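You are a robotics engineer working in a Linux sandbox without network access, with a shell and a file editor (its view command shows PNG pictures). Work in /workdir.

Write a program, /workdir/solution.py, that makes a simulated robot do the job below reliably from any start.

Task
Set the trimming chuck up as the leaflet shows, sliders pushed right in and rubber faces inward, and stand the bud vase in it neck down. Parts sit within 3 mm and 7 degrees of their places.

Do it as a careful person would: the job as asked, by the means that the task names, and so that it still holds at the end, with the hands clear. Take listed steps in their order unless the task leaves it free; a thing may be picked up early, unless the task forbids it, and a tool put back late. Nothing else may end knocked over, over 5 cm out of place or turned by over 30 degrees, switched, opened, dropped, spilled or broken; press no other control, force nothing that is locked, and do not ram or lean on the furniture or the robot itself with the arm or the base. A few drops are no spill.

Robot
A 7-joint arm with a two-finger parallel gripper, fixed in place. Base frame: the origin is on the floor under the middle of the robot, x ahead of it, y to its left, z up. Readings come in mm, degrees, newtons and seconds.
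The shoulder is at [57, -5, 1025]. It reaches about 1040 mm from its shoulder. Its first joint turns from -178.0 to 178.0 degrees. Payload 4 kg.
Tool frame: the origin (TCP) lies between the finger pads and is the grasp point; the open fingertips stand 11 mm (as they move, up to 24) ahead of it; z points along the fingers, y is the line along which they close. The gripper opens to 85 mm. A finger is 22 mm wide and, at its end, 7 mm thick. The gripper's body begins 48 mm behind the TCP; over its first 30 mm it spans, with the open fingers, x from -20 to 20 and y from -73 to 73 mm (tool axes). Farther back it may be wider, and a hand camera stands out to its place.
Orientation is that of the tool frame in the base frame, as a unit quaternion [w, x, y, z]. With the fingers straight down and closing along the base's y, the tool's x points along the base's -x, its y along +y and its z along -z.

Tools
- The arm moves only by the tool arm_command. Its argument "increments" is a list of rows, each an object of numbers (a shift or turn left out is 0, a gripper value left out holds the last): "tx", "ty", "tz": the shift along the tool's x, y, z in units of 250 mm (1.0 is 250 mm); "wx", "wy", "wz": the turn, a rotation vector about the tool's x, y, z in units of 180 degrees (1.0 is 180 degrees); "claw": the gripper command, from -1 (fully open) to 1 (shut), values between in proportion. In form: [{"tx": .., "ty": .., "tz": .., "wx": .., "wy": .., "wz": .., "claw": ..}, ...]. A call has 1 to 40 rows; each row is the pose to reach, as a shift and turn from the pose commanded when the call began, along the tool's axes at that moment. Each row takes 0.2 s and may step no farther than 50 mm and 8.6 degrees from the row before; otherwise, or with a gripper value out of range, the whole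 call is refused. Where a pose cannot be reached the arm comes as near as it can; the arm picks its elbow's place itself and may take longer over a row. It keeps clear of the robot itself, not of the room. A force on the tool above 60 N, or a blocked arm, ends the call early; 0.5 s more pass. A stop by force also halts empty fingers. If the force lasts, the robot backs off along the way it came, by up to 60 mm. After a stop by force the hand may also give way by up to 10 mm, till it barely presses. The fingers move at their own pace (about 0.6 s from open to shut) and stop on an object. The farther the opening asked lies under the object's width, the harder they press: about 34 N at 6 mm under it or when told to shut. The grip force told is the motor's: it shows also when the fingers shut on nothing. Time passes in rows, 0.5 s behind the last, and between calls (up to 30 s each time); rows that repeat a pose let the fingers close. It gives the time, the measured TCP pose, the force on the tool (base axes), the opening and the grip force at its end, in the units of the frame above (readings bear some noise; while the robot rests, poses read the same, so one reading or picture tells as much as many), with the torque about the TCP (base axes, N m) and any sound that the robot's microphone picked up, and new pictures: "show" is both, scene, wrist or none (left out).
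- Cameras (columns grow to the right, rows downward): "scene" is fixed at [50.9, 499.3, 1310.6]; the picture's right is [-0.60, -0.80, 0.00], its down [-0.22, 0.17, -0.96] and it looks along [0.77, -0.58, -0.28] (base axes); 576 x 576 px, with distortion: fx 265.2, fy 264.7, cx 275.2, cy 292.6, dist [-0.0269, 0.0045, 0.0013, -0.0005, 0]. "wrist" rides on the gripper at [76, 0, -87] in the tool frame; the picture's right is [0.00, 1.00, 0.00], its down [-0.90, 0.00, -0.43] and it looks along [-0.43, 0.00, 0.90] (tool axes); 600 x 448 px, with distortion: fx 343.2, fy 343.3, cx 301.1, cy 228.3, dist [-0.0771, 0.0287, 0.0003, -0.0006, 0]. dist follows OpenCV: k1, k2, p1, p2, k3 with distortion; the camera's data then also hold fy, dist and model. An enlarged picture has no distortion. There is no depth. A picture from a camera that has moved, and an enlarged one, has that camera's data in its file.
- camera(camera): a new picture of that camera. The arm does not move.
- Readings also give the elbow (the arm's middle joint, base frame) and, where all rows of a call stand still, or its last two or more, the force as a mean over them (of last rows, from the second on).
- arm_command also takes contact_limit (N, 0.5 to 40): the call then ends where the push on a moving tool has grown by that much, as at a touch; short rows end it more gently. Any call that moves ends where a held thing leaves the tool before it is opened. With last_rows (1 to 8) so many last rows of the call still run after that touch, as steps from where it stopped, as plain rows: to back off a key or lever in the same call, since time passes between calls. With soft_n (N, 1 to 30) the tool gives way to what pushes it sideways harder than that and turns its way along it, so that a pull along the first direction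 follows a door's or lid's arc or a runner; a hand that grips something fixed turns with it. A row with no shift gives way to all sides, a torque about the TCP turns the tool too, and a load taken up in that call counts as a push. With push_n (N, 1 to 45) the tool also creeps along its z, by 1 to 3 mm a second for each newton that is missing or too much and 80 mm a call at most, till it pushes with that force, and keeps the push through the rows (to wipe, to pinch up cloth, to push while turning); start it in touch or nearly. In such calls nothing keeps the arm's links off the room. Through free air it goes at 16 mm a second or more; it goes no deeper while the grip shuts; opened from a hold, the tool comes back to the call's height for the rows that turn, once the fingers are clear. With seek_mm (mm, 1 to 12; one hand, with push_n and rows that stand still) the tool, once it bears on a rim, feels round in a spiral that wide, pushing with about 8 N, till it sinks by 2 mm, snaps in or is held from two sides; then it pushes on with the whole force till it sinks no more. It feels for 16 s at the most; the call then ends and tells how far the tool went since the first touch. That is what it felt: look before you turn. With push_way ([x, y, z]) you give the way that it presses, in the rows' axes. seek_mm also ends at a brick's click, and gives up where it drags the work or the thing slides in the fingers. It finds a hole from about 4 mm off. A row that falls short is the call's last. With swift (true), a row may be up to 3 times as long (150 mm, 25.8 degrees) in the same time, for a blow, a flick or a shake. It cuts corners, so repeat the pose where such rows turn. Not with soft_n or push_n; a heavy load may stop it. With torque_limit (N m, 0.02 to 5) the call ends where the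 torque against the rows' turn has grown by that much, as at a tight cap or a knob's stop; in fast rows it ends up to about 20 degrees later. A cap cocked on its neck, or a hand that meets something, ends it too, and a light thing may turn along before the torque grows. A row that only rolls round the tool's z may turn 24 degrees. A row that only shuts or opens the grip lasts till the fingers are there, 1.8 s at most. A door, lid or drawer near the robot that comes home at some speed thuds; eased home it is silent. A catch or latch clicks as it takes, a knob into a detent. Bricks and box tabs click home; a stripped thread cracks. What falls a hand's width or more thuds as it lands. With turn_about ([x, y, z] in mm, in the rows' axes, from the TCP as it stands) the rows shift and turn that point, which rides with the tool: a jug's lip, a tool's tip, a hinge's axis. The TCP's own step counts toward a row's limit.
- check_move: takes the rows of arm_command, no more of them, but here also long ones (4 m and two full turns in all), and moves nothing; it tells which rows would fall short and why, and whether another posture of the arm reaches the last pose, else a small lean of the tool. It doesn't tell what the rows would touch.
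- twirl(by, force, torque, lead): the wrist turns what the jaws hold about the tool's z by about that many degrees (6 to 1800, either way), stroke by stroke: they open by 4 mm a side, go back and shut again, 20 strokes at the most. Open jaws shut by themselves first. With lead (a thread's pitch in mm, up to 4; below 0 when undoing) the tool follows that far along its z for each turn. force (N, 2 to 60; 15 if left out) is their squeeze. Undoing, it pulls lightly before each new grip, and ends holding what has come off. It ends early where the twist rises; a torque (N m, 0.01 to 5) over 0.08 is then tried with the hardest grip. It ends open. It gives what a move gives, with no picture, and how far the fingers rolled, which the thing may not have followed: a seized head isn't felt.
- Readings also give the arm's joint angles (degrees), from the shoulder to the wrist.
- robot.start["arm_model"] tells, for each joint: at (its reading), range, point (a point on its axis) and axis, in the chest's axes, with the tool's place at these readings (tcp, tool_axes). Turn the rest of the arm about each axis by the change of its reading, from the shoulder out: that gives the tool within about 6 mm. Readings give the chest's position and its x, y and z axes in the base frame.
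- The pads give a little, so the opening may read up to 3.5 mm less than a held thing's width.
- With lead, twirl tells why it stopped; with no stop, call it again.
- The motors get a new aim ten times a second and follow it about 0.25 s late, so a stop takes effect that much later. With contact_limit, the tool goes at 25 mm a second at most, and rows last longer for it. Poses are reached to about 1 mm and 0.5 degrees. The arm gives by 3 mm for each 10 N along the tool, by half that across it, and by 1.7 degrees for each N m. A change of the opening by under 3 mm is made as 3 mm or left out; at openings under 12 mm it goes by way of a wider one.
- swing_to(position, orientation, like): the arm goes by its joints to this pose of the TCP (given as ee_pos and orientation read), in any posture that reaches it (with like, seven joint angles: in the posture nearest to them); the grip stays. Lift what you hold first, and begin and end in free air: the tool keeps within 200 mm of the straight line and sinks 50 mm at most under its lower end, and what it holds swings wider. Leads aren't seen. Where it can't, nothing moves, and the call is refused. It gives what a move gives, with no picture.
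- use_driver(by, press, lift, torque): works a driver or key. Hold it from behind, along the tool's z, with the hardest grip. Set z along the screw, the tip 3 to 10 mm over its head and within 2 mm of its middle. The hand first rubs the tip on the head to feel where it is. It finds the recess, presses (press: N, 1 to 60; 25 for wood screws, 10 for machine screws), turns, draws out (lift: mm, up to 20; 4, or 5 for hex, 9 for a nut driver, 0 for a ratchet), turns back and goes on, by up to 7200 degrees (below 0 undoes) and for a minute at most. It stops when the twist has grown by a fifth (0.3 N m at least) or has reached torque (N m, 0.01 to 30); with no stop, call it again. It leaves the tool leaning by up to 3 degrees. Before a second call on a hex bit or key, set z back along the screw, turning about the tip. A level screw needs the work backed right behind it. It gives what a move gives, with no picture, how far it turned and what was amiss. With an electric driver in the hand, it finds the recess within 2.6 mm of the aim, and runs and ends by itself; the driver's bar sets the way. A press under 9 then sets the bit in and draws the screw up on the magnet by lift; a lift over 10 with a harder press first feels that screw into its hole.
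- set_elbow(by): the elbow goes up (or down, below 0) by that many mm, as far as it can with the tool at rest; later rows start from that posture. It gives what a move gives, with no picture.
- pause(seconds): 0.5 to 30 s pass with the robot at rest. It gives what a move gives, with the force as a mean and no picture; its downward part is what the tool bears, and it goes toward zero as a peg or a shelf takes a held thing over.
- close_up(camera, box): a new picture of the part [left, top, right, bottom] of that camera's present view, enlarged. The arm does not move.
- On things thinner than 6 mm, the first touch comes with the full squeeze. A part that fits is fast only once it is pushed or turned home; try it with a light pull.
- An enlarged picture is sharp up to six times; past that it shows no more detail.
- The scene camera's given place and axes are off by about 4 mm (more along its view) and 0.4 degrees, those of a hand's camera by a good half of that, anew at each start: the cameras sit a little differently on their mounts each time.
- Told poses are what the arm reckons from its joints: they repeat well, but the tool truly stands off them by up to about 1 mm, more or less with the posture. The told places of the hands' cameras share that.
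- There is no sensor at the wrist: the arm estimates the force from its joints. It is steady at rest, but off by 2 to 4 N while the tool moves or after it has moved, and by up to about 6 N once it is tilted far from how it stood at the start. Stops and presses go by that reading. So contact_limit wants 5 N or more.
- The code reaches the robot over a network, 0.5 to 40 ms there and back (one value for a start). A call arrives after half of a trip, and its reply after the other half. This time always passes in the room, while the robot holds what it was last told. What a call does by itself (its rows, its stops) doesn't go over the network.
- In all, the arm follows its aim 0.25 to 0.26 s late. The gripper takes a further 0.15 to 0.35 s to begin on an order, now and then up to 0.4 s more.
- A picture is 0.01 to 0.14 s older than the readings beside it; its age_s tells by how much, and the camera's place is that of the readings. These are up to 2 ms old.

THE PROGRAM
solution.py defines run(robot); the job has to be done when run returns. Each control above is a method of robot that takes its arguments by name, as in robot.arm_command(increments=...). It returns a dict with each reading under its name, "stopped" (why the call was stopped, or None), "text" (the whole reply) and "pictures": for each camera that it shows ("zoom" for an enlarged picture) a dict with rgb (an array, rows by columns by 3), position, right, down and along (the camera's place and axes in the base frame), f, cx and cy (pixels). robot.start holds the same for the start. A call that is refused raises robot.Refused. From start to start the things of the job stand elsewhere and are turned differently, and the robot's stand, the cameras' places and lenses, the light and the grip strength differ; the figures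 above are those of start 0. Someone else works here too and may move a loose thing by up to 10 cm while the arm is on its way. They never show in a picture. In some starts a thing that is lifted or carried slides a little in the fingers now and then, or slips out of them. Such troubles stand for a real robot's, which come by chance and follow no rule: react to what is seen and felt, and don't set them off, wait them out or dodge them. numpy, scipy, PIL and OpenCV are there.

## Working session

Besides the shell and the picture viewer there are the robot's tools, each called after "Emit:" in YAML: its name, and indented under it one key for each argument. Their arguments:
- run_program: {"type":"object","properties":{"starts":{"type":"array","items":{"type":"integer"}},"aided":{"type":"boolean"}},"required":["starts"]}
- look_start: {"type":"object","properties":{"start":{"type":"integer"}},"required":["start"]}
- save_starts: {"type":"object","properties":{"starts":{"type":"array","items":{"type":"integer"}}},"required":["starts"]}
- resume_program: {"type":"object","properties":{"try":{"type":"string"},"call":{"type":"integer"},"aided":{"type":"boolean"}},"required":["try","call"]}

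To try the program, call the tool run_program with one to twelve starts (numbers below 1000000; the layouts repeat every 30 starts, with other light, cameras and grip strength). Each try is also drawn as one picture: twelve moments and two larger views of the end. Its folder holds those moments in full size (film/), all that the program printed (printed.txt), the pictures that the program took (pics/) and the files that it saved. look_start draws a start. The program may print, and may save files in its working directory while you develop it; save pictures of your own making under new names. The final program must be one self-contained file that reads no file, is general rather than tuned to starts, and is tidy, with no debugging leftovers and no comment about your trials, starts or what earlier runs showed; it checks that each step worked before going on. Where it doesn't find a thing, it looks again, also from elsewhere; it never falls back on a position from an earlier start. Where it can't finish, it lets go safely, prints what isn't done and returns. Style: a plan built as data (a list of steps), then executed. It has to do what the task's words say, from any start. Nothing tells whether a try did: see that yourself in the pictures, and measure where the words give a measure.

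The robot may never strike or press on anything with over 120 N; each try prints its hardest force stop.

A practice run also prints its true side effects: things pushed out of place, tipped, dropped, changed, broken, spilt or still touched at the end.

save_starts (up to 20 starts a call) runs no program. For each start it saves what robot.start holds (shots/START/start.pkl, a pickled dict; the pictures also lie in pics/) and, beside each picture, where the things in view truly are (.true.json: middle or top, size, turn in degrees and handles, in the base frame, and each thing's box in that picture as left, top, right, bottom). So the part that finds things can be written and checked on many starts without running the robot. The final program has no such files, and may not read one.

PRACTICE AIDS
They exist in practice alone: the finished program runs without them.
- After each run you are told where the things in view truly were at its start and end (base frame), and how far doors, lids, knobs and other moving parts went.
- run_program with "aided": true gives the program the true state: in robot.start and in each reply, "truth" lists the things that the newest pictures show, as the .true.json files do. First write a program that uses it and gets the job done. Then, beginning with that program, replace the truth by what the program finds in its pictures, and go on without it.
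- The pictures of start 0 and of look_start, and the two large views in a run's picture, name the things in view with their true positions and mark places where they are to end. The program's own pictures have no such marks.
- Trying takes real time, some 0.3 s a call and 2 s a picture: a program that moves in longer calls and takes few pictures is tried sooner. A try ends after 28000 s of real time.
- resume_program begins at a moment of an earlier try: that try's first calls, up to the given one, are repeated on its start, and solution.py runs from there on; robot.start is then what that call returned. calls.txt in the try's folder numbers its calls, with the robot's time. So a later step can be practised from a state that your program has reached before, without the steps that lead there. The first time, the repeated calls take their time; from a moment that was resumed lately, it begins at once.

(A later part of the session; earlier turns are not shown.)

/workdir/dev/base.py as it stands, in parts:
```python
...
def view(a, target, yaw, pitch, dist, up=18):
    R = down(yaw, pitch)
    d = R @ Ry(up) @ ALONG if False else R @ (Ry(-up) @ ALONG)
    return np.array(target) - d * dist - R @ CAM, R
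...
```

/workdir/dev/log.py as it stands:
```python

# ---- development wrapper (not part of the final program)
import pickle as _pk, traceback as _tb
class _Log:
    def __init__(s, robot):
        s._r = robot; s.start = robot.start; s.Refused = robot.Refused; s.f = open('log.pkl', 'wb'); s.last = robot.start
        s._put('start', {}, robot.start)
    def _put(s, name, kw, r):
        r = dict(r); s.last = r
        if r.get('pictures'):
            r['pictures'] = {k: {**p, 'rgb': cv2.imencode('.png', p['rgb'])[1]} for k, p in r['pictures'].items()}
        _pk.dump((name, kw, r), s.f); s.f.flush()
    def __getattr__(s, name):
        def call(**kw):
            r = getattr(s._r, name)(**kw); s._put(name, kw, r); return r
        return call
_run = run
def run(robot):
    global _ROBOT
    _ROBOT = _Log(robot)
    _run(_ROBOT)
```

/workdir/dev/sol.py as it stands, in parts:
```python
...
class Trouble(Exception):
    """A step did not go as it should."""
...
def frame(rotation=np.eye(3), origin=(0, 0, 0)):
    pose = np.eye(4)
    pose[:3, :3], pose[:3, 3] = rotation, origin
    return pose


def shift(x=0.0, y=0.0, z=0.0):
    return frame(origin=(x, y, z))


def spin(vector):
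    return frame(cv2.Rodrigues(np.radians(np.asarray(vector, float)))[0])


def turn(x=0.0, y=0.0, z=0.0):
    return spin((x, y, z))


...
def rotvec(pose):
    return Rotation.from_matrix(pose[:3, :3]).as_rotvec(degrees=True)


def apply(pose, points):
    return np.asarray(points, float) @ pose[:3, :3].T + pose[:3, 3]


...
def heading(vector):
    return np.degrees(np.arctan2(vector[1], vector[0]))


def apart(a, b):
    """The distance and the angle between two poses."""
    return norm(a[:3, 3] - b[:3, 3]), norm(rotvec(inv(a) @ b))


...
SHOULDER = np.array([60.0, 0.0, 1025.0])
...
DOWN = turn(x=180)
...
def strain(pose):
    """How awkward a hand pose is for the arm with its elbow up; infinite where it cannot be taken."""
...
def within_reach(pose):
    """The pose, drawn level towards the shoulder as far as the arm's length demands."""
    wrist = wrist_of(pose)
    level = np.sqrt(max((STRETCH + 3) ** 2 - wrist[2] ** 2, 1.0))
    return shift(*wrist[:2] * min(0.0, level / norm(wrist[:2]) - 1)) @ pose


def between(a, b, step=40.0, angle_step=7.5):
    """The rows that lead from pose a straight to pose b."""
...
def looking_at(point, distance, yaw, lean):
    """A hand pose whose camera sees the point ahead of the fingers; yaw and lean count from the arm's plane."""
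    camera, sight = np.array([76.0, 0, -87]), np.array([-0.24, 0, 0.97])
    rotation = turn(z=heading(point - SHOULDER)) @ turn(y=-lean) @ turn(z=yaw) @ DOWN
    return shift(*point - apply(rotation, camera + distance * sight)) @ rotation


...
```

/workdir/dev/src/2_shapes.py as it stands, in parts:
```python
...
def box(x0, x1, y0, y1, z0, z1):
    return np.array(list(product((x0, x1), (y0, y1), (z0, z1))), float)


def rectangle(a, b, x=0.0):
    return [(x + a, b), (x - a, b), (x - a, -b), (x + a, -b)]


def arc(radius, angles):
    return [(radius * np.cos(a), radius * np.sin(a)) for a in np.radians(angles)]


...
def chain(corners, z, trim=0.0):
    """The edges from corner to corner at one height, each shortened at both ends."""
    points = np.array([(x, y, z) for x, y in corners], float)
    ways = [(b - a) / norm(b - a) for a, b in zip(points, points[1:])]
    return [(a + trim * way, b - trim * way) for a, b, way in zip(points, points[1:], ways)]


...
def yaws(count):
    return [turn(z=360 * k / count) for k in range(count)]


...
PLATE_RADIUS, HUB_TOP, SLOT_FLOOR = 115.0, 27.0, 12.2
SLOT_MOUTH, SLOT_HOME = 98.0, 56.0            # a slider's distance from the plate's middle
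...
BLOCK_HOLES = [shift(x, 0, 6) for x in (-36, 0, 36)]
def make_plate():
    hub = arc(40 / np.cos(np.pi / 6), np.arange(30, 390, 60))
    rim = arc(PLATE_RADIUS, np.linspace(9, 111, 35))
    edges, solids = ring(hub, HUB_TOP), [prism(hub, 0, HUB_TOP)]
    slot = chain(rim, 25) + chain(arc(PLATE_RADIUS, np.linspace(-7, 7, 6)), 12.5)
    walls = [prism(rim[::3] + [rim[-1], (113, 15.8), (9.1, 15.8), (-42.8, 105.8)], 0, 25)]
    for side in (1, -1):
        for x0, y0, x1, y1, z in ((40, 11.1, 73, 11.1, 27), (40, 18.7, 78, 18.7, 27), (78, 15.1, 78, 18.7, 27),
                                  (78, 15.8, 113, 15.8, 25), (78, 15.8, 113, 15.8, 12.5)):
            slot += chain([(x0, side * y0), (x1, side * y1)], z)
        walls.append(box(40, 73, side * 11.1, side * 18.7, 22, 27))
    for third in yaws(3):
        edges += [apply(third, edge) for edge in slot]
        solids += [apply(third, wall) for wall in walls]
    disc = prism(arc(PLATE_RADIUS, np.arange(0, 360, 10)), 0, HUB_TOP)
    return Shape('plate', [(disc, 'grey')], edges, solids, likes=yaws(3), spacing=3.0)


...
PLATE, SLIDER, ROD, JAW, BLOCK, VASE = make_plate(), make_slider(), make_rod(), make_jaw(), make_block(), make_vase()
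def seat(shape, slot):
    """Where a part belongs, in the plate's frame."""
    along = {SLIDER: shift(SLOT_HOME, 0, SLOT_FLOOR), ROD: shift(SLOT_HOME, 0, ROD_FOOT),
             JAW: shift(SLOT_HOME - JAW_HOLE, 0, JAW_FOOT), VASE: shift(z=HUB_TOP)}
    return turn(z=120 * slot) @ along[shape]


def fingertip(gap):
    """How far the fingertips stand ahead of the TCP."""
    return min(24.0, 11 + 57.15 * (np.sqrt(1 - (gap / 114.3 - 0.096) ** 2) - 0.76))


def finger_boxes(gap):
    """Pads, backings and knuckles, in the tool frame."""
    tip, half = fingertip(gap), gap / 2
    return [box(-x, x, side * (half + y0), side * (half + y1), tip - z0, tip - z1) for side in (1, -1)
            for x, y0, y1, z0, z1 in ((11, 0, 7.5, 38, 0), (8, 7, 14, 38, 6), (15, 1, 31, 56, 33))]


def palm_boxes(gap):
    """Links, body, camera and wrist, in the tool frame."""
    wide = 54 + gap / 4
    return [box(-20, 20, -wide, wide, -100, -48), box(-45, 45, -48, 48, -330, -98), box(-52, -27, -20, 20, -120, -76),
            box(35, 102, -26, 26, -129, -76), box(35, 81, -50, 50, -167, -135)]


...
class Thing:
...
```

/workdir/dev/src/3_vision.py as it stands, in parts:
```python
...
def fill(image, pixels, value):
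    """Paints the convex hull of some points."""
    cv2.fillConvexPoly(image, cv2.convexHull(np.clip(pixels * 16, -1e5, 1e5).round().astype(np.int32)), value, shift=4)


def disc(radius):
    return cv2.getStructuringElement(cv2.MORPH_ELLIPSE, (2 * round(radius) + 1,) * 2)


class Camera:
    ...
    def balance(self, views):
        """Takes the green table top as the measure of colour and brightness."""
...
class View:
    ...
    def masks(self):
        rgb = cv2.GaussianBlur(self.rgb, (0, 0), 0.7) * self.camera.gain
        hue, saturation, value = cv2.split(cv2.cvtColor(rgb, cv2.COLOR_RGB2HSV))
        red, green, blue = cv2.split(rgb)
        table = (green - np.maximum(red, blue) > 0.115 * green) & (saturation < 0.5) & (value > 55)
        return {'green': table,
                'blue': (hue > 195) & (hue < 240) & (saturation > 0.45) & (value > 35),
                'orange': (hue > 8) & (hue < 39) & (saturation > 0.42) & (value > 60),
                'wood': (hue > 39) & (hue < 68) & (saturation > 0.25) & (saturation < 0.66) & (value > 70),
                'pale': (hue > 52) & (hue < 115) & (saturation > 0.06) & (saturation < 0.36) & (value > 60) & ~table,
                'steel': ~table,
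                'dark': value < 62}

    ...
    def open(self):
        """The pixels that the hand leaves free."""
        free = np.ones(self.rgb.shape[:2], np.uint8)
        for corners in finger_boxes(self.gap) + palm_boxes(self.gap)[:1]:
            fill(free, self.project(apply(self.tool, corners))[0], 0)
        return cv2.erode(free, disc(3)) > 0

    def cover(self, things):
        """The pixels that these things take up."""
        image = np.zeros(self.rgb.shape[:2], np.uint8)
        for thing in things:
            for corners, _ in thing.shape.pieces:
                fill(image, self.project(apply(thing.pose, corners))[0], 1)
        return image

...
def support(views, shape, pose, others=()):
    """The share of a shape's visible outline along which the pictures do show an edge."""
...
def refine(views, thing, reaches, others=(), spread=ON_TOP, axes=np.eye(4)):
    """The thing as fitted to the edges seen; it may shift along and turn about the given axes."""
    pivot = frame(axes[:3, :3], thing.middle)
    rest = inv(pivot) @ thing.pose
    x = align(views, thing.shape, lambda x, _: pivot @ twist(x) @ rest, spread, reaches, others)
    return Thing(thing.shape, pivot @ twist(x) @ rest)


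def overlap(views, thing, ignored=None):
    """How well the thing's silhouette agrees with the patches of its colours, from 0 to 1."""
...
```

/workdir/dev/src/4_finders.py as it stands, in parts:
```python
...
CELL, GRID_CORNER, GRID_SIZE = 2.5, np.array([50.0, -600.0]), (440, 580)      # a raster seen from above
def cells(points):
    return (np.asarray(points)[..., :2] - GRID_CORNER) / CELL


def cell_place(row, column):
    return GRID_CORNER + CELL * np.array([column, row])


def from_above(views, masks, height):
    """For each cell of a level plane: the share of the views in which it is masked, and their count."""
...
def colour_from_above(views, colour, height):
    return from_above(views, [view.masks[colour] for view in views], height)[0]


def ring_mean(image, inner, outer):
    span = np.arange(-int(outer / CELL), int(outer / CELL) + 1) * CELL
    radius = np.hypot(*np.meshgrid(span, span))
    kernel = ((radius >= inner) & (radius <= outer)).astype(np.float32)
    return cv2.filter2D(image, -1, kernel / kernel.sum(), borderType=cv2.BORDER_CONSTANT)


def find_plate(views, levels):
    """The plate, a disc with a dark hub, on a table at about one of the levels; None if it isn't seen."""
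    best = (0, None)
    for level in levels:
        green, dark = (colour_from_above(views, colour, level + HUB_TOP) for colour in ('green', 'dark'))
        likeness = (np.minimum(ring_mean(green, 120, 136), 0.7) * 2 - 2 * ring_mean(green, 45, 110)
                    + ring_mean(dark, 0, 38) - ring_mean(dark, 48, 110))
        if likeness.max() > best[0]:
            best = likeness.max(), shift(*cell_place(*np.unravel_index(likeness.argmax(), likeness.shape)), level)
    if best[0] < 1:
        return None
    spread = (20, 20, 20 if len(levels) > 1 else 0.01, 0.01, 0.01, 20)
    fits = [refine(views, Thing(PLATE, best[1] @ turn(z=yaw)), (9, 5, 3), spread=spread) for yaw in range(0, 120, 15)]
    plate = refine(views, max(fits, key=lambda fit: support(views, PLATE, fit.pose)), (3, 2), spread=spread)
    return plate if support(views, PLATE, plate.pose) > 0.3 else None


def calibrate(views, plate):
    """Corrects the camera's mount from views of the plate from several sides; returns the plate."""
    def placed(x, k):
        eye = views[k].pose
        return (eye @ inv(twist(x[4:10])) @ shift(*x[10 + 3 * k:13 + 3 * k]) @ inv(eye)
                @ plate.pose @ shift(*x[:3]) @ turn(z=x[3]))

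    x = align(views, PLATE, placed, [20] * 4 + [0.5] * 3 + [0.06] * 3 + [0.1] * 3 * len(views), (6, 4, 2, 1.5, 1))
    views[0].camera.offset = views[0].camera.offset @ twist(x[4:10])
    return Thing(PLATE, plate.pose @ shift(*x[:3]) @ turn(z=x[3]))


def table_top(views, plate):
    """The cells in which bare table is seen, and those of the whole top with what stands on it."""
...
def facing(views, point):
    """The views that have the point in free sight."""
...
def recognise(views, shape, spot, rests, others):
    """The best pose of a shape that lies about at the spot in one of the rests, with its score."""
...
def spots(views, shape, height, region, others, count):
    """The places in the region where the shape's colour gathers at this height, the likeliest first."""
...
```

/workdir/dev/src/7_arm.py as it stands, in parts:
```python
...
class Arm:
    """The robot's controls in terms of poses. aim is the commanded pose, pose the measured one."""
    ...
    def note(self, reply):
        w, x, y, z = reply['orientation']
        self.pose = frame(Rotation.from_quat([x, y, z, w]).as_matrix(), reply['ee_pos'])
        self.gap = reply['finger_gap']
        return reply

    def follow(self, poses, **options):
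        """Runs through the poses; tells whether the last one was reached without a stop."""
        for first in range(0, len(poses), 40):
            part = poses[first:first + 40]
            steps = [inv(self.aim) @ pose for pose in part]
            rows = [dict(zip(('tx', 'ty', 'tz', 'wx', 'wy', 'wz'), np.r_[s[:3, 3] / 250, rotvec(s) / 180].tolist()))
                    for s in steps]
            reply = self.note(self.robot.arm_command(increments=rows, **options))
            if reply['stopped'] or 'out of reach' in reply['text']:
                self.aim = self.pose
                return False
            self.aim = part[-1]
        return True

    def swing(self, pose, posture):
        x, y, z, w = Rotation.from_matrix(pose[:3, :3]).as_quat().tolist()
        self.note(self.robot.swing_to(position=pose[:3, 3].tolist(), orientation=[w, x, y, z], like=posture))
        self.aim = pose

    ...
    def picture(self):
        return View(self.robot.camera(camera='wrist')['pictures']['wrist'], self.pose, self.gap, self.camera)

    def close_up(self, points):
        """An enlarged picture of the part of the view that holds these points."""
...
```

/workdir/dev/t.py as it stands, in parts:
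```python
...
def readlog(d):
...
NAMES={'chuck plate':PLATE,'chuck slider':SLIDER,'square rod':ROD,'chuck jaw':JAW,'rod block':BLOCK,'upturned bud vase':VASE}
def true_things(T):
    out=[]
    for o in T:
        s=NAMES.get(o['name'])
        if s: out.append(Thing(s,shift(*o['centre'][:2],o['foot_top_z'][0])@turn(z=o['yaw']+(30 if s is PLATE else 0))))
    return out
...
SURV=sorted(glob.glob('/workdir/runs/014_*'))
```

```bash
cd /workdir/dev/src
python3 - <<'EOF'
s=open('2_shapes.py').read()
s=s.replace("rim = arc(PLATE_RADIUS, np.linspace(9, 111, 35))","rim = arc(114.45, np.linspace(9, 111, 35))")
s=s.replace("slot = chain(rim, 25) + chain(arc(PLATE_RADIUS, np.linspace(-7, 7, 6)), 12.5)","slot = chain(rim, 25.25) + chain(arc(114.7, np.linspace(-7, 7, 6)), 12.5)")
s=s.replace("((40, 11.1, 73, 11.1, 27), (40, 18.7, 78, 18.7, 27), (78, 15.1, 78, 18.7, 27),","((40, 11.1, 73, 11.1, 26.5), (40, 18.6, 78, 18.6, 26.8), (78, 15.1, 78, 18.6, 26.8),").replace("(78, 15.8, 113, 15.8, 12.5)","(78, 15.8, 113, 15.8, 12.8)").replace("side * 18.7, 22, 27)","side * 18.6, 22, 26.6)")
open('2_shapes.py','w').write(s)
s=open('3_vision.py').read()
s=s.replace("(saturation < 0.5) & (value > 55)","(saturation < 0.6) & (value > 20)")
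open('3_vision.py','w').write(s)
s=open('4_finders.py').read()
s=s.replace("2 * ring_mean(green, 45, 110)","2 * ring_mean(green * (1 - dark), 45, 110)")
s=s.replace("[20] * 4 + [0.5] * 3 + [0.06] * 3 + [0.1] * 3 * len(views)","[20] * 4 + [1.5] * 3 + [0.2] * 3 + [0.3] * 3 * len(views)")
s+='''def find_loose(views, shape, count, plate, region, others):
    """Up to count things of a shape that lie about, on the table or on the plate."""
    level, found = plate.pose[2, 3], []
    for rests in (shape.rests[:1], shape.rests[1:]):
        if len(found) >= count or not rests:
            break
        height = level + np.mean([apply(rest, shape.corners)[:, 2].max() for rest in rests]) * 0.7
        scored = []
        for spot in spots(views, shape, height, region, others + found, count + 3):
            under = 25.0 * (norm(spot - plate.middle[:2]) < PLATE_RADIUS)
            scored.append(recognise(views, shape, np.r_[spot, level + under], shape.rests, others + found))
        for score, thing in sorted(scored, key=lambda pair: -pair[0]):
            if score > 0.68 and len(found) < count and all(norm(thing.middle - o.middle) > 0.8 * shape.radius for o in found):
                found.append(thing)
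    return found


def leaflet_heights(views, level, top):
    """How high the leaflets rise: they stand at the edge of the free table and lean away from it."""
    heights = np.zeros(top.shape, np.float32)
    pale = ((colour_from_above(views, 'pale', level) > 0.5) & ~top).astype(np.uint8)
    pale = cv2.morphologyEx(cv2.morphologyEx(pale, cv2.MORPH_OPEN, disc(2)), cv2.MORPH_CLOSE, disc(8))
    columns, rows = np.meshgrid(*map(np.arange, GRID_SIZE))
    beside = cv2.dilate(top.astype(np.uint8), disc(6))
    for outline in cv2.findContours(pale, cv2.RETR_EXTERNAL, cv2.CHAIN_APPROX_SIMPLE)[0]:
        hull = cv2.convexHull(outline)
        if cv2.contourArea(hull) * CELL ** 2 < 5000:
            continue
        corners = cv2.approxPolyDP(hull, 2.0, True)[:, 0].astype(float)
        feet = []
        for a, b in zip(corners, np.roll(corners, -1, 0)):
            inward = (b - a)[::-1] * (1, -1) / norm(b - a)
            inward *= np.sign(inward @ (corners.mean(0) - a))
            away = (a + b) / 2 - cells(SHOULDER)
            touch = beside[tuple(np.linspace(a, b, 20).astype(int).T[::-1])].mean()
            feet.append((norm(b - a) * touch * max(0.0, inward @ away / norm(away)) ** 2, a, inward))
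        merit, a, inward = max(feet, key=lambda foot: foot[0])
        if merit > 10:
            area = np.zeros(top.shape, np.uint8)
            fill(area, corners, 1)
            behind = ((columns - a[0]) * inward[0] + (rows - a[1]) * inward[1]) * CELL
            heights = np.maximum(heights, cv2.dilate(area, disc(6)) * (behind > -4) * np.clip(16 + 2 * behind, 0, 280))
    return heights.astype(np.float32)


def other_heights(views, level, top, known):
    """How high the things that are not part of the job may be: as far as no view sees past them."""
    clear = [view.masks['green'] | (cv2.dilate(view.cover(known), disc(3)) > 0) for view in views]
    standing = np.zeros(top.shape, np.uint8)
    fill(standing, np.argwhere(top)[:, ::-1].astype(float), 1)
    heights = np.zeros(top.shape, np.float32)
    for height in range(5, 170, 10):
        share, seen = from_above(views, clear, level + height)
        standing &= (share * seen < 0.6) & (seen > 0.5)
        standing = cv2.morphologyEx(standing, cv2.MORPH_OPEN, disc(1 if height > 5 else 2))
        heights[standing > 0] = height + 10
    return heights


'''
open('4_finders.py','w').write(s)
EOF
cat > 6_planner.py <<'EOF'
# ------------------------------------------------------------------------------------- planning

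PICK_HOVER, PLACE_HOVER, VASE_HOVER = 55.0, 34.0, 100.0
OPENING = 15.0                                  # how much wider than a part the fingers open


def skin(boxes, spacing):
    """Points all over the faces of some boxes."""
    points = []
    for corners in boxes:
        low, high = corners.min(0), corners.max(0)
        grid = np.array(list(product(*(np.linspace(a, b, int((b - a) / spacing) + 2) for a, b in zip(low, high)))))
        points.append(grid[(np.isclose(grid, low) | np.isclose(grid, high)).any(1)])
    return np.vstack(points)


@lru_cache(maxsize=None)
def hand_skin(*gaps):
    """Points on the fingers, at each of these openings, and on the rest of the hand."""
    return skin([b for gap in gaps for b in finger_boxes(gap)], 9), skin(palm_boxes(max(gaps)), 18)


@dataclass(eq=False)
class Grasp:
    pose: np.ndarray        # of the TCP, in the part's frame
    width: int
    cost: float


@lru_cache(maxsize=None)
def grasps_of(shape):
    grasps = []
    for rank, (direction, width, point, bites) in enumerate(shape.holds):
        boxes = finger_boxes(width + 1) + palm_boxes(width)
        for side, pitch, (shallow, bite) in product((0, 180), range(-180, 180, 15), enumerate(bites)):
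            pose = shift(*point) @ turn(z=direction + side) @ DOWN @ turn(y=pitch) @ shift(z=bite - fingertip(width))
            part = apply(inv(pose), np.vstack([shape.points, shape.corners]))
            if not any(((part > b.min(0)) & (part < b.max(0))).all(1).any() for b in boxes):
                grasps.append(Grasp(pose, width, 1.2 * rank + 0.35 * shallow))
    return grasps


class Space:
    """The heights of all that stands on the table, widened by a small, a middling and a large margin."""

    def __init__(self, ground, things):
        heights = ground.copy()
        for thing in things:
            for corners, _ in thing.shape.pieces:
                corners, area = apply(thing.pose, corners), np.zeros(ground.shape, np.uint8)
                fill(area, cells(corners), 1)
                heights[area > 0] = np.maximum(heights[area > 0], corners[:, 2].max())
        self.tight, self.fair, self.roomy = (cv2.dilate(heights, disc(cells_wide)) for cells_wide in (1, 3, 6))

    @staticmethod
    def headroom(heights, points):
        column, row = np.clip(cells(points).round().astype(int), 0, np.subtract(GRID_SIZE, 1)).T
        return (points[:, 2] - heights[row, column]).min()

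    def site_cost(self, hand, width, hover):
        """How hard it is to come straight down to this hand pose, and to work the fingers there."""
        if hand[2, 2] > 0.05 or abs(hand[2, 1]) > 0.35:
            return np.inf
        cost = max(strain(hand), strain(shift(z=hover) @ hand))
        if cost == np.inf:
            return cost
        fingers, palm = (apply(hand, points) for points in hand_skin(width, width + OPENING))
        if self.headroom(self.tight, fingers) < 2.4 or self.headroom(self.fair, palm) < 5:
            return np.inf
        return (cost + np.degrees(np.arccos(min(1.0, -hand[2, 2]))) / 40
                + 0.8 * (self.headroom(self.fair, fingers) < 2.4) + 0.3 * (self.headroom(self.roomy, fingers) < 2.4)
                + 1.0 * (self.headroom(self.roomy, palm) < 15))

    def sites(self, thing, grasps, hover):
        """For each grasp its cost at this thing, and the best of the thing's like poses to use."""
        poses = [thing.pose @ like for like in thing.shape.likes]
        costs = np.array([[self.site_cost(pose @ g.pose, g.width, hover) for g in grasps] for pose in poses])
        return costs.min(0), [poses[k] for k in costs.argmin(0)]

    def route(self, start, goal, gap, load):
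        """Rows from start to goal that rise as far as needed; load holds points of a carried part."""
        points = np.vstack([*hand_skin(round(gap)), load])
        for level in np.arange(min(start[2, 3], goal[2, 3]), 1200, 12):
            over_start, over_goal = (shift(z=max(0.0, level - pose[2, 3])) @ pose for pose in (start, goal))
            across = [within_reach(pose) for pose in [over_start] + between(over_start, over_goal, 12, 3)]
            if all(self.headroom(self.roomy, apply(pose, points)) > 14 for pose in across):
                rows = []
                for a, b in ((start, over_start), (over_start, over_goal), (over_goal, goal)):
                    if max(apart(a, b)) > 0.5:
                        rows += [within_reach(pose) for pose in between(a, b, 36) + [b]]
                return rows or [goal]
        raise Trouble('there is no clear way for the hand')

    def parking(self, shape, bare, level, near):
        """Poses in which a part may be set down on a free patch of the table."""
        room = cv2.distanceTransform((bare & (self.tight < level + 1)).astype(np.uint8), cv2.DIST_L2, 5) * CELL
        places = GRID_CORNER + CELL * np.stack(np.meshgrid(*map(np.arange, GRID_SIZE)), -1)
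        merit = (np.minimum(room, shape.radius + 55) - 0.5 * np.maximum(0, abs(norm(places - SHOULDER[:2], axis=2) - 510) - 90)
                 - 0.02 * norm(places - near[:2], axis=2) - 1000 * (room < shape.radius + 6))
        spot = shift(*cell_place(*np.unravel_index(merit.argmax(), merit.shape)), level)
        return [Thing(shape, spot @ yaw @ rest) for rest in shape.rests for yaw in yaws(12)]


@dataclass(eq=False)
class Move:
    thing: Thing            # what to take, in that one of its like poses that the grasp refers to
    grasp: Grasp
    park: Thing             # where to set it down for a better grip; None if it can go straight to its goal


EOF
python3 - <<'EOF'
s=open('7_arm.py').read()
a=s.index("    def follow("); b=s.index("    def swing(")
s=s[:a]+'''    def send(self, poses, **options):
        steps = [inv(self.aim) @ pose for pose in poses]
        rows = [dict(zip(('tx', 'ty', 'tz', 'wx', 'wy', 'wz'), np.r_[s[:3, 3] / 250, rotvec(s) / 180].tolist()))
                for s in steps]
        reply = self.note(self.robot.arm_command(increments=rows, **options))
        stop = reply['stopped'] or ('a pose is out of reach' if 'out of reach' in reply['text'] else None)
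        if stop and 'as much as was asked' not in stop:
            self.aim = self.pose
            raise Trouble(stop)
        return stop

    def follow(self, poses):
        """Runs through the poses in free air."""
        for first in range(0, len(poses), 40):
            part = poses[first:first + 40]
            self.send(part)
            slip, twisted = self.pose[:3, 3] - part[-1][:3, 3], rotvec(inv(part[-1]) @ self.pose)
            self.aim = shift(*slip * (1 if norm(slip) > 2 else 0.25)) @ part[-1] @ spin(twisted * (1 if norm(twisted) > 1.5 else 0.1))

    def go(self, pose):
        self.follow(between(self.aim, pose) + [pose])

    def feel(self, way, force):
        """Shifts the hand till it meets that much force; tells whether it did."""
        start, way = self.aim, np.asarray(way, float)
        count = int(norm(way) / 40) + 1
        touched = self.send([shift(*way * (k + 1) / count) @ start for k in range(count)], contact_limit=force)
        share = np.clip((self.pose[:3, 3] - start[:3, 3]) @ way / (way @ way), 0, 1) if touched else 1
        self.aim = shift(*way * share) @ start
        return bool(touched)

'''+s[b:]
open('7_arm.py','w').write(s)
EOF
cat > 8_job.py <<'EOF'
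# ------------------------------------------------------------------------------------------ job

SURVEY = [(-14, 470, 20), (-14, 540, 35), (12, 540, 35), (12, 470, 20), (38, 470, 20), (38, 540, 35)]
WIDER_SURVEY = [(62, 540, 35), (62, 470, 20), (25, 600, 42), (0, 600, 42), (0, 420, 8), (-38, 470, 20), (-38, 540, 35)]
SURVEY_HEIGHT = 1120.0                          # the surveys list bearing, distance and pitch of the hand
PLATE_VIEWS = [(0, 35), (90, 0), (0, -15), (-90, 0)]                # yaw and lean of the hand
NUDGES = [(0, 0), (0, 0), (0, 0.9), (0, -0.9), (1.4, 0), (-1.4, 0), (0, 1.8), (0, -1.8)]
PARTS = {SLIDER: 3, ROD: 3, JAW: 3, VASE: 1}


class Job:
    """What is known of the bench, and the actions on it."""

    def __init__(self, robot):
        self.arm = Arm(robot)
        self.plate = self.block = self.ground = self.bare = None
        self.loose = []         # parts that lie about
        self.fitted = {}        # (shape, slot): pose on the plate, in the plate's frame
        self.held = None        # the part in the fingers, with its pose in the tool frame
        self.width = 0

    # what is where

    @property
    def level(self):
        return self.plate.pose[2, 3]

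    def assembly(self):
        return [Thing(shape, self.plate.pose @ pose) for (shape, _), pose in self.fitted.items()]

    def things(self, without=None):
        known = [self.plate] + [self.block] * (self.block is not None) + self.assembly() + self.loose
        return [t for t in known if without is None or t.shape is not without.shape or norm(t.middle - without.middle) > 1]

    def space(self, without=None):
        return Space(self.ground, self.things(without))

    def carried(self):
        return Thing(self.held.shape, self.arm.pose @ self.held.pose)

    def in_place(self, shape, slot):
        if (shape, slot) not in self.fitted:
            return False
        pose, goal = self.fitted[shape, slot], seat(shape, slot)
        return (norm(apply(pose, shape.middle) - apply(goal, shape.middle)) < (2.2 if shape is SLIDER else 4.5)
                and min(apart(pose @ like, goal)[1] for like in shape.likes) < 10)

    def slots(self):
        """The slots, the farthest first."""
        return sorted(range(3), key=lambda k: -norm((self.plate.pose @ seat(SLIDER, k))[:2, 3] - SHOULDER[:2]))

    # moving

    def travel(self, goal):
        if self.ground is None:
            return self.arm.follow([within_reach(pose) for pose in between(self.arm.aim, goal) + [goal]])
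        load = np.zeros((0, 3))
        if self.held:
            load = apply(self.held.pose, np.vstack([self.held.shape.corners, self.held.shape.points[::4]]))
        self.arm.follow(self.space().route(self.arm.aim, goal, self.arm.gap, load))
        self.check_hold()

    def rise(self, height):
        self.arm.follow([within_reach(pose) for pose in between(self.arm.aim, shift(z=height) @ self.arm.aim, 30)])

    def check_hold(self):
        if self.held and self.arm.gap < self.width - 4:
            raise Trouble(f'the {self.held.shape.name} is no longer in the fingers')

    # looking

    def sweep(self, stations):
        views = []
        for bearing, distance, pitch in stations:
            self.travel(turn(z=bearing) @ shift(distance, 0, SURVEY_HEIGHT) @ DOWN @ turn(y=pitch))
            views.append(self.arm.picture())
        return views

    def plate_views(self):
        views, middle = [], apply(self.plate.pose, (0, 0, 25))
        for yaw, lean in PLATE_VIEWS:
            poses = (looking_at(middle, 350, yaw, tried) for tried in sorted(range(-20, 60, 5), key=lambda a: abs(a - lean)))
            pose = next((p for p in poses if self.space().site_cost(p, 70, 0) < np.inf), None)
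            if pose is not None:
                self.travel(pose)
                views.append(self.arm.close_up(apply(self.plate.pose, np.vstack([PLATE.corners, box(-60, 60, -60, 60, 0, 115)]))))
        return views

    def map_obstacles(self, views):
        self.bare, top = table_top(views, self.plate)
        leaflets = leaflet_heights(views, self.level, top)
        self.ground = np.float32(self.level) + np.where(leaflets > 0, leaflets, other_heights(views, self.level, top, self.things()))
        return top & (leaflets == 0)

    def survey(self):
        """Finds the plate, what is on it, the loose parts and the obstacles."""
        first = self.plate is None
        self.arm.grip(85)
        views = self.sweep(SURVEY)
        if first:
            self.arm.camera.balance(views)
        levels = range(660, 821, 10) if first else [self.level]
        plate = find_plate(views, levels)
        if plate is None:
            views += self.sweep(WIDER_SURVEY)
            plate = find_plate(views, levels)
        if plate is None:
            raise Trouble('the chuck plate is not in sight')
        self.plate = plate if first else Thing(PLATE, min((plate.pose @ like for like in PLATE.likes), key=lambda p: apart(p, self.plate.pose)[1]))
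        self.map_obstacles(views)
        close = self.plate_views()
        self.plate = calibrate(views + close, self.plate) if first else refine(close, self.plate, (4, 2, 1), self.assembly())
        self.inspect(close + facing(views, self.plate.middle))
        if not self.gather(views):
            views += self.sweep(WIDER_SURVEY)
            self.gather(views)
        self.map_obstacles(views)

    def gather(self, views):
        """Finds the loose parts; tells whether all that are needed were found."""
        self.loose, self.block = [], None
        region = self.map_obstacles(views)
        missing = {shape: count - sum(key[0] is shape for key in self.fitted) for shape, count in PARTS.items()}
        self.block = next(iter(find_loose(views, BLOCK, 1, self.plate, region, self.things())), None)
        if self.block:
            rods = [Thing(ROD, self.block.pose @ hole) for hole in BLOCK_HOLES]
            self.loose = [rod for rod in rods if support(views, ROD, rod.pose, [self.block]) > 0.45]
        for shape in (SLIDER, JAW, VASE, ROD):
            missing[shape] -= sum(thing.shape is shape for thing in self.loose)
            found = find_loose(views, shape, missing[shape], self.plate, region, self.things())
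            self.loose += found
            missing[shape] -= len(found)
        return max(missing.values()) <= 0

    def measure(self, views, shape, pose, others):
        """Fits a part that should stand at a pose on the plate; gives a score and where it does stand."""
        spread = {SLIDER: (3, 0.5, 0.3, 0.2, 0.3, 1), ROD: (1, 1, 1, 0.7, 0.7, 1), JAW: (2, 2, 1, 1.5, 3, 3),
                  VASE: (3, 3, 1, 2, 2, 0.01)}[shape]
        thing = Thing(shape, self.plate.pose @ pose)
        thing = refine(views, thing, (3, 1.5, 1), others, spread, thing.pose)
        score = support(views, shape, thing.pose, others)
        if shape is not ROD:
            score = (score + 2 * overlap(views, thing, [view.cover([o for o in others if o.shape is not PLATE]) > 0 for view in views])) / 3
        return score, inv(self.plate.pose) @ thing.pose

    def inspect(self, views):
        """Finds out, from the top down, which parts are on the plate."""
        self.fitted = {}
        for shape, slot in [(VASE, 0)] + list(product((JAW, ROD, SLIDER), range(3))):
            others, pose = [self.plate] + self.assembly(), seat(shape, slot)
            if shape is SLIDER:
                pose = max((pose @ shift(x) for x in range(0, 56, 3)), key=lambda p: overlap(views, Thing(shape, self.plate.pose @ p)))
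            score, pose = self.measure(views, shape, pose, others)
            trace('inspect', shape.name, slot, score, (inv(seat(shape, slot)) @ pose)[:3, 3])
            if score > 0.55:
                self.fitted[shape, slot] = pose
            elif (JAW, slot) in self.fitted and shape in (ROD, SLIDER):
                self.fitted[shape, slot] = seat(shape, slot)

    def look_again(self, thing):
        """A close look at a part before it is taken; gives it as it lies now."""
        shape, others = thing.shape, [o for o in self.things(thing) if norm(o.middle - thing.middle) < 150]
        in_block = shape is ROD and self.block is not None and thing.upright and norm(thing.middle - self.block.middle) < 60
        around = apply(self.block.pose, BLOCK.corners) if in_block else thing.middle + box(*(-1, 1) * 3) * (shape.radius * 0.6 + 8)
        views = [self.arm.close_up(np.vstack([around, apply(thing.pose, shape.corners)]))]
        if in_block:
            block = refine(views, self.block, (5, 3, 1.5, 1), [o for o in self.loose if o.shape is ROD])
            thing = Thing(ROD, block.pose @ inv(self.block.pose) @ thing.pose)
            thing = refine(views, thing, (1, 0.7), [block], (0.3, 0.3, 0.01, 0.01, 0.01, 0.5))
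            score = (support(views, ROD, thing.pose, [block]) + overlap(views, block)) / 2
        else:
            spread = (5, 5, 3 if shape is VASE else 0.3, 0.05, 0.05, 10)
            thing = refine(views, thing, (4, 2, 1, 0.7), others, spread)
            score = support(views, shape, thing.pose, others)
            if shape is not ROD:
                score = (score + 2 * overlap(views, thing, [views[0].cover([o for o in others if o.shape is shape]) > 0])) / 3
        trace('look', shape.name, score, thing.middle, heading(thing.pose[:, 0]))
        if score < 0.6:
            raise Trouble(f'the {shape.name} is not where it was seen')
        return thing

    def look_at_hold(self):
        """Finds how the part sits in the fingers now."""
        shape, tool, start = self.held.shape, self.arm.pose, self.carried()
        views = [self.arm.close_up(np.vstack([apply(shift(z=down) @ start.pose, shape.corners) for down in (3, -8)]))]

        def score(thing):
            edges = support(views, shape, thing.pose)
            return edges if shape is ROD else (edges + overlap(views, thing)) / 2

        steady = refine(views, start, (2, 1, 0.7), (), (1.5, 0.4, 0.4, 0.3, 0.5, 0.3), tool)
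        pivot = frame(tool[:3, :3], tool[:3, 3] + 12 * tool[:3, 2])
        slid = [Thing(shape, shift(z=-down) @ pivot @ turn(y=tilt) @ inv(pivot) @ start.pose)
                for down, tilt in product((0, 4, 8), (0, -9, 9))]
        slid = max((refine(views, guess, (3, 1.5, 0.7), (), (6, 0.4, 6, 0.3, 10, 0.3), tool) for guess in slid), key=score)
        best = steady if score(steady) > score(slid) - 0.04 else slid
        for t in (steady, slid):
            d = inv(tool) @ t.pose @ inv(self.held.pose)
            trace('hold', shape.name, t is best, score(t), (t.middle - start.middle) @ tool[:3, :3], rotvec(d))
        if score(best) < 0.5:
            raise Trouble(f'the {shape.name} does not sit well in the fingers')
        self.held = Thing(shape, inv(tool) @ best.pose)

    def look_at_plate(self):
        """Measures the plate from where the hand is; gives the picture."""
        others = self.assembly() + ([self.carried()] if self.held else [])
        views = [self.arm.close_up(apply(self.plate.pose, np.vstack([PLATE.corners, box(-60, 60, -60, 60, 0, 115)])))]
        plate = refine(views, self.plate, (4, 2, 1), others, (5, 5, 0.3, 0.01, 0.01, 3))
        score = support(views, PLATE, plate.pose, others)
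        trace('plate', score, plate.middle - self.plate.middle, rotvec(inv(self.plate.pose) @ plate.pose)[2])
        if score < 0.5:
            raise Trouble('the plate is not where it was seen')
        self.plate = plate
        return views

    # choosing

    def choose(self, goal):
        """The best way to bring one of the loose parts to the goal, if need be by way of the table."""
        shape, space = goal.shape, self.space()
        grasps, parts = grasps_of(shape), [thing for thing in self.loose if thing.shape is shape]
        if not parts:
            raise Trouble(f'no loose {shape.name} is in sight')
        own = np.array([grasp.cost for grasp in grasps])
        picks = [self.space(part).sites(part, grasps, PICK_HOVER) for part in parts]
        taking = np.array([costs for costs, _ in picks]) + own
        direct = onward = self.placing_costs(goal, grasps)
        parks, parking = [], np.zeros((0, len(grasps)))
        if (taking + direct).min() > 6:
            parks = space.parking(shape, self.bare, self.level, self.plate.middle)
            sites = np.array([space.sites(park, grasps, PICK_HOVER)[0] for park in parks])
            for _ in range(3):
                parking = sites + (sites + own + onward).min(1, keepdims=True) + 2
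                onward = np.minimum(direct, parking.min(0))
        part, grasp = np.unravel_index((taking + onward).argmin(), taking.shape)
        if (taking + onward).min() == np.inf:
            raise Trouble(f'no {shape.name} can be reached')
        park = parks[parking[:, grasp].argmin()] if onward[grasp] < direct[grasp] else None
        trace('choose', shape.name, parts[part].middle, 'cost', taking[part, grasp], onward[grasp], 'width', grasps[grasp].width,
              'lean', np.degrees(np.arccos(np.clip(-grasps[grasp].pose[2, 2], -1, 1))), 'park', park and park.middle)
        return Move(Thing(shape, picks[part][1][grasp]), grasps[grasp], park)

    def placing_costs(self, goal, grasps):
        space = self.space()
        costs = space.sites(goal, grasps, VASE_HOVER if goal.shape is VASE else PLACE_HOVER)[0]
        if goal.shape is SLIDER:
            home = Thing(SLIDER, goal.pose @ shift(SLOT_HOME - SLOT_MOUTH))
            costs = np.maximum(costs, space.sites(home, grasps, PLACE_HOVER)[0])
        return costs

    def hand_for(self, goals, hover):
        """Of the goals for the held part, and their like poses, the one that suits the hand best."""
        space, grip = self.space(), inv(self.held.pose)
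        poses = [goal.pose @ like for goal in goals for like in goal.shape.likes]
        costs = [space.site_cost(pose @ grip, self.width, hover) + 0.002 * apart(pose @ grip, self.arm.aim)[1] for pose in poses]
        if min(costs) == np.inf:
            raise Trouble(f'the {self.held.shape.name} cannot be set down with this grip')
        return poses[np.argmin(costs)]

    # handling

    def take(self, move):
        """Grips a part, after a close look at it."""
        arm, grasp = self.arm, move.grasp
        arm.grip(grasp.width + OPENING)
        self.travel(shift(z=PICK_HOVER) @ move.thing.pose @ grasp.pose)
        thing = self.look_again(move.thing)
        hand = thing.pose @ grasp.pose
        arm.go(shift(z=PICK_HOVER - 10) @ hand)
        for _ in range(2):
            if arm.aim[2, 3] > hand[2, 3] + 1:
                arm.feel((0, 0, hand[2, 3] - arm.aim[2, 3]), 7)
        if arm.aim[2, 3] > hand[2, 3] + 1:
            raise Trouble(f'the fingers met something on their way to the {thing.shape.name}')
        arm.grip(0)
        trace('gripped', arm.gap, arm.pose[:3, 3] - hand[:3, 3])
        if abs(arm.gap - grasp.width) > 3.5:
            raise Trouble(f'the fingers missed the {thing.shape.name}')
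        self.loose = [other for other in self.loose if other in self.things(move.thing)]
        slip = (hand[:3, 3] - arm.pose[:3, 3]) @ hand[:3, :3] * (1, 0, 1)
        self.held, self.width = Thing(thing.shape, shift(*slip) @ inv(grasp.pose)), grasp.width

    def lower(self, pose):
        """Lowers the held part to a pose, till it bears; tells whether it got there."""
        hand = pose @ inv(self.held.pose)
        self.arm.go(shift(z=self.arm.aim[2, 3] - hand[2, 3] - 4) @ hand)
        trace('over', self.arm.pose[:2, 3] - hand[:2, 3])
        touched = self.arm.feel((0, 0, hand[2, 3] - 5 - self.arm.aim[2, 3]), 7)
        self.check_hold()
        trace('lowered', touched, self.arm.pose[:3, 3] - hand[:3, 3])
        return touched and self.arm.pose[2, 3] < hand[2, 3] + 3.5

    def let_go(self, height):
        self.arm.grip(self.width + OPENING)
        self.held = None
        self.rise(height)

    def set_aside(self, parks):
        """Sets the held part down on the table."""
        pose = self.hand_for(parks, PICK_HOVER)
        self.travel(shift(z=PLACE_HOVER) @ pose @ inv(self.held.pose))
        self.look_at_hold()
        if not self.lower(pose):
            raise Trouble(f'the {self.held.shape.name} does not bear on the table')
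        self.loose.append(Thing(self.held.shape, pose))
        self.let_go(PICK_HOVER)

    def fetch(self, shape, place):
        """Takes a part so that it can go to a place on the plate."""
        for _ in range(4):
            move = self.choose(Thing(shape, self.plate.pose @ place))
            self.take(move)
            self.rise(PICK_HOVER)
            self.check_hold()
            if move.park is None:
                return
            self.set_aside([move.park])
        raise Trouble(f'no good grip on the {shape.name} was found')

    def insert(self, place):
        """Lowers the held part to a place on the plate, looking anew whenever it sticks."""
        shape = self.held.shape
        hover = VASE_HOVER if shape is VASE else PLACE_HOVER
        for nudge in NUDGES:
            for _ in range(3):
                like = inv(self.plate.pose @ place) @ self.hand_for([Thing(shape, self.plate.pose @ place)], hover)
                above = shift(z=hover) @ self.plate.pose @ place @ like @ inv(self.held.pose)
                if max(apart(above, self.arm.aim)) > 12:
                    self.travel(above)
                else:
                    self.arm.go(above)
                self.look_at_plate()
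                self.look_at_hold()
                if max(apart(self.carried().pose, shift(z=hover) @ self.plate.pose @ place @ like)) < 4:
                    break
            if self.lower(self.plate.pose @ place @ shift(*nudge) @ like):
                return
            self.rise(above[2, 3] - self.arm.aim[2, 3])
        raise Trouble(f'the {shape.name} does not go into its place')

    def push_home(self, slot):
        """Pushes the held slider along its slot till it meets the hub."""
        along = self.plate.pose @ seat(SLIDER, slot)
        for sideways, up in ((0, 1.0), (0.7, 0.5), (-1.4, 0.5), (0.7, -1.5)):
            self.arm.go(shift(*along[:3, :3] @ (0, sideways, up)) @ self.arm.aim)
            left = apply(inv(along), self.carried().middle)[0]
            self.arm.feel(along[:3, 0] * -(left + 3), 10)
            self.check_hold()
            left = apply(inv(along), self.carried().middle)[0]
            trace('pushed', left)
            self.arm.go(shift(*along[:3, 0] * (apply(inv(along), self.arm.pose[:3, 3]) - apply(inv(along), self.arm.aim[:3, 3]) + 3 * (left > 1.5))[0] * 0.8) @ self.arm.aim)
            if left < 1.5:
                return
        raise Trouble('the slider sticks in its slot')

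    def confirm(self, shape, slot):
        views = self.look_at_plate()
        score, pose = self.measure(views, shape, seat(shape, slot), [self.plate] + self.assembly())
        self.fitted[shape, slot] = pose
        trace('confirm', shape.name, slot, score, (inv(seat(shape, slot)) @ pose)[:3, 3], rotvec(inv(seat(shape, slot)) @ pose))
        if score < 0.5 or not self.in_place(shape, slot):
            raise Trouble(f'the {shape.name} is not seen in its place')

    def seat_over(self, shape, slot):
        """A part's place, set off by as much as the slider under it is."""
        off = self.fitted[SLIDER, slot][:3, 3] - seat(SLIDER, slot)[:3, 3]
        return shift(*off[:2]) @ seat(shape, slot)

    # the steps

    def fit_slider(self, slot):
        mouth = seat(SLIDER, slot) @ shift(SLOT_MOUTH - SLOT_HOME)
        self.fetch(SLIDER, mouth)
        self.insert(mouth)
        self.push_home(slot)
        self.let_go(PICK_HOVER)
        self.confirm(SLIDER, slot)

    def fit_on_slider(self, shape, slot):
        place = self.seat_over(shape, slot)
        self.fetch(shape, place)
        self.insert(place)
        self.let_go(PICK_HOVER)
        self.confirm(shape, slot)

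    def stand_vase(self):
        self.fetch(VASE, seat(VASE, 0))
        self.insert(seat(VASE, 0))
        self.let_go(PICK_HOVER)
        self.confirm(VASE, 0)

    def recover(self):
        """Frees the hand after a trouble."""
        if self.held and self.arm.gap > self.width - 4:
            self.rise(PICK_HOVER)
            self.set_aside(self.space().parking(self.held.shape, self.bare, self.level, self.arm.pose[:3, 3]))
        else:
            self.held = None
            if self.arm.gap > 3:
                self.arm.grip(min(85, self.arm.gap + 8))
            self.rise(PICK_HOVER)


def run(robot):
    job = Job(robot)
    job.arm.swing(shift(480, 0, SURVEY_HEIGHT) @ DOWN, [0, 20, 0, 70, 0, 90, 0])
    job.survey()
    order = job.slots()
    troubles = 0
    for shape, slot in list(product((SLIDER, ROD, JAW), order)) + [(VASE, 0)]:
        while not job.in_place(shape, slot):
            try:
                trace('STEP', shape.name, slot)
                job.fit_slider(slot) if shape is SLIDER else job.stand_vase() if shape is VASE else job.fit_on_slider(shape, slot)
            except Trouble as trouble:
                print('TROUBLE', shape.name, slot, trouble)
                trace('TROUBLE', trouble)
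                troubles += 1
                if troubles > 2:
                    return
                job.recover()
                job.survey()
    job.inspect(job.plate_views())
    print('in place', sum(job.in_place(*key) for key in job.fitted))
EOF
cd ..
python3 - <<'EOF'
s=open('log.py').read()
s=s.replace("class _Log:","""_TR = []
def trace(*a):
    def f(x):
        if isinstance(x, np.ndarray): return '[' + ' '.join('%.1f' % v for v in x.ravel()) + ']'
        return '%.2f' % x if isinstance(x, (float, np.floating)) else str(x)
    if not _TR: _TR.append(open('trace.txt', 'w'))
    _TR[0].write('%3d ' % _ROBOT.n + ' '.join(map(f, a)) + '\\n'); _TR[0].flush()
class _Log:
    n = -1""").replace("        r = dict(r); s.last = r\n","        r = dict(r); s.last = r; s.n += 1\n")
open('log.py','w').write(s)
s=open('t.py').read()
s+='''
def _trace(*a):
    def f(x):
        if isinstance(x, np.ndarray): return '[' + ' '.join('%.1f' % v for v in x.ravel()) + ']'
        return '%.2f' % x if isinstance(x, (float, np.floating)) else str(x)
    if sol.VERB: print('   ',*map(f,a))
sol.trace=_trace; sol.VERB=True
class End(Exception): pass
class Replay:
    """Gives back the logged pictures in order, with the readings that went with them."""
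    class Refused(Exception): pass
    def __init__(s,d): s.L=readlog(d); s.start=s.L[0][2]; s.i=0; s.last=s.start
    def __getattr__(s,name):
        def call(**kw):
            if s.i+1>=len(s.L): raise End()
            if name in('camera','close_up'):
                while s.L[s.i+1][0] not in('camera','close_up'):
                    s.i+=1
                    if s.i+1>=len(s.L): raise End()
            elif s.L[s.i+1][0] in('camera','close_up'): return s.last
            s.i+=1; r=s.L[s.i][2]
            if 'ee_pos' in r: s.last=r
            return r
        return call
def offline(d):
    """A Job that has surveyed, from the first ten logged pictures."""
    V,cam,T=load(d); L=readlog(d)
    class R: start=L[0][2]
    job=Job(R); job.arm.camera=cam; job.arm.grip=lambda g:None; n=[0]
    def sweep(st): n[0]+=1; return V[:6] if n[0]==1 else []
    job.sweep=sweep; job.plate_views=lambda:V[6:10]; job.survey(); job.wider=n[0]>1
    return job,V,T
'''
open('t.py','w').write(s)
EOF
cat > t4.py <<'EOF'
from t import *
sol.VERB=False
for d in SURV[int(sys.argv[1]):int(sys.argv[2])]:
    t0=time.time(); job,V,T=offline(d); TT=true_things(T)
    def err(t):
        o=min((o for o in TT if o.shape is t.shape),key=lambda o:norm(o.middle-t.middle))
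        return '%s%.1f/%.0f'%(t.shape.name[0],norm(t.middle-o.middle),min(apart(o.pose@l,t.pose)[1] for l in t.shape.likes))
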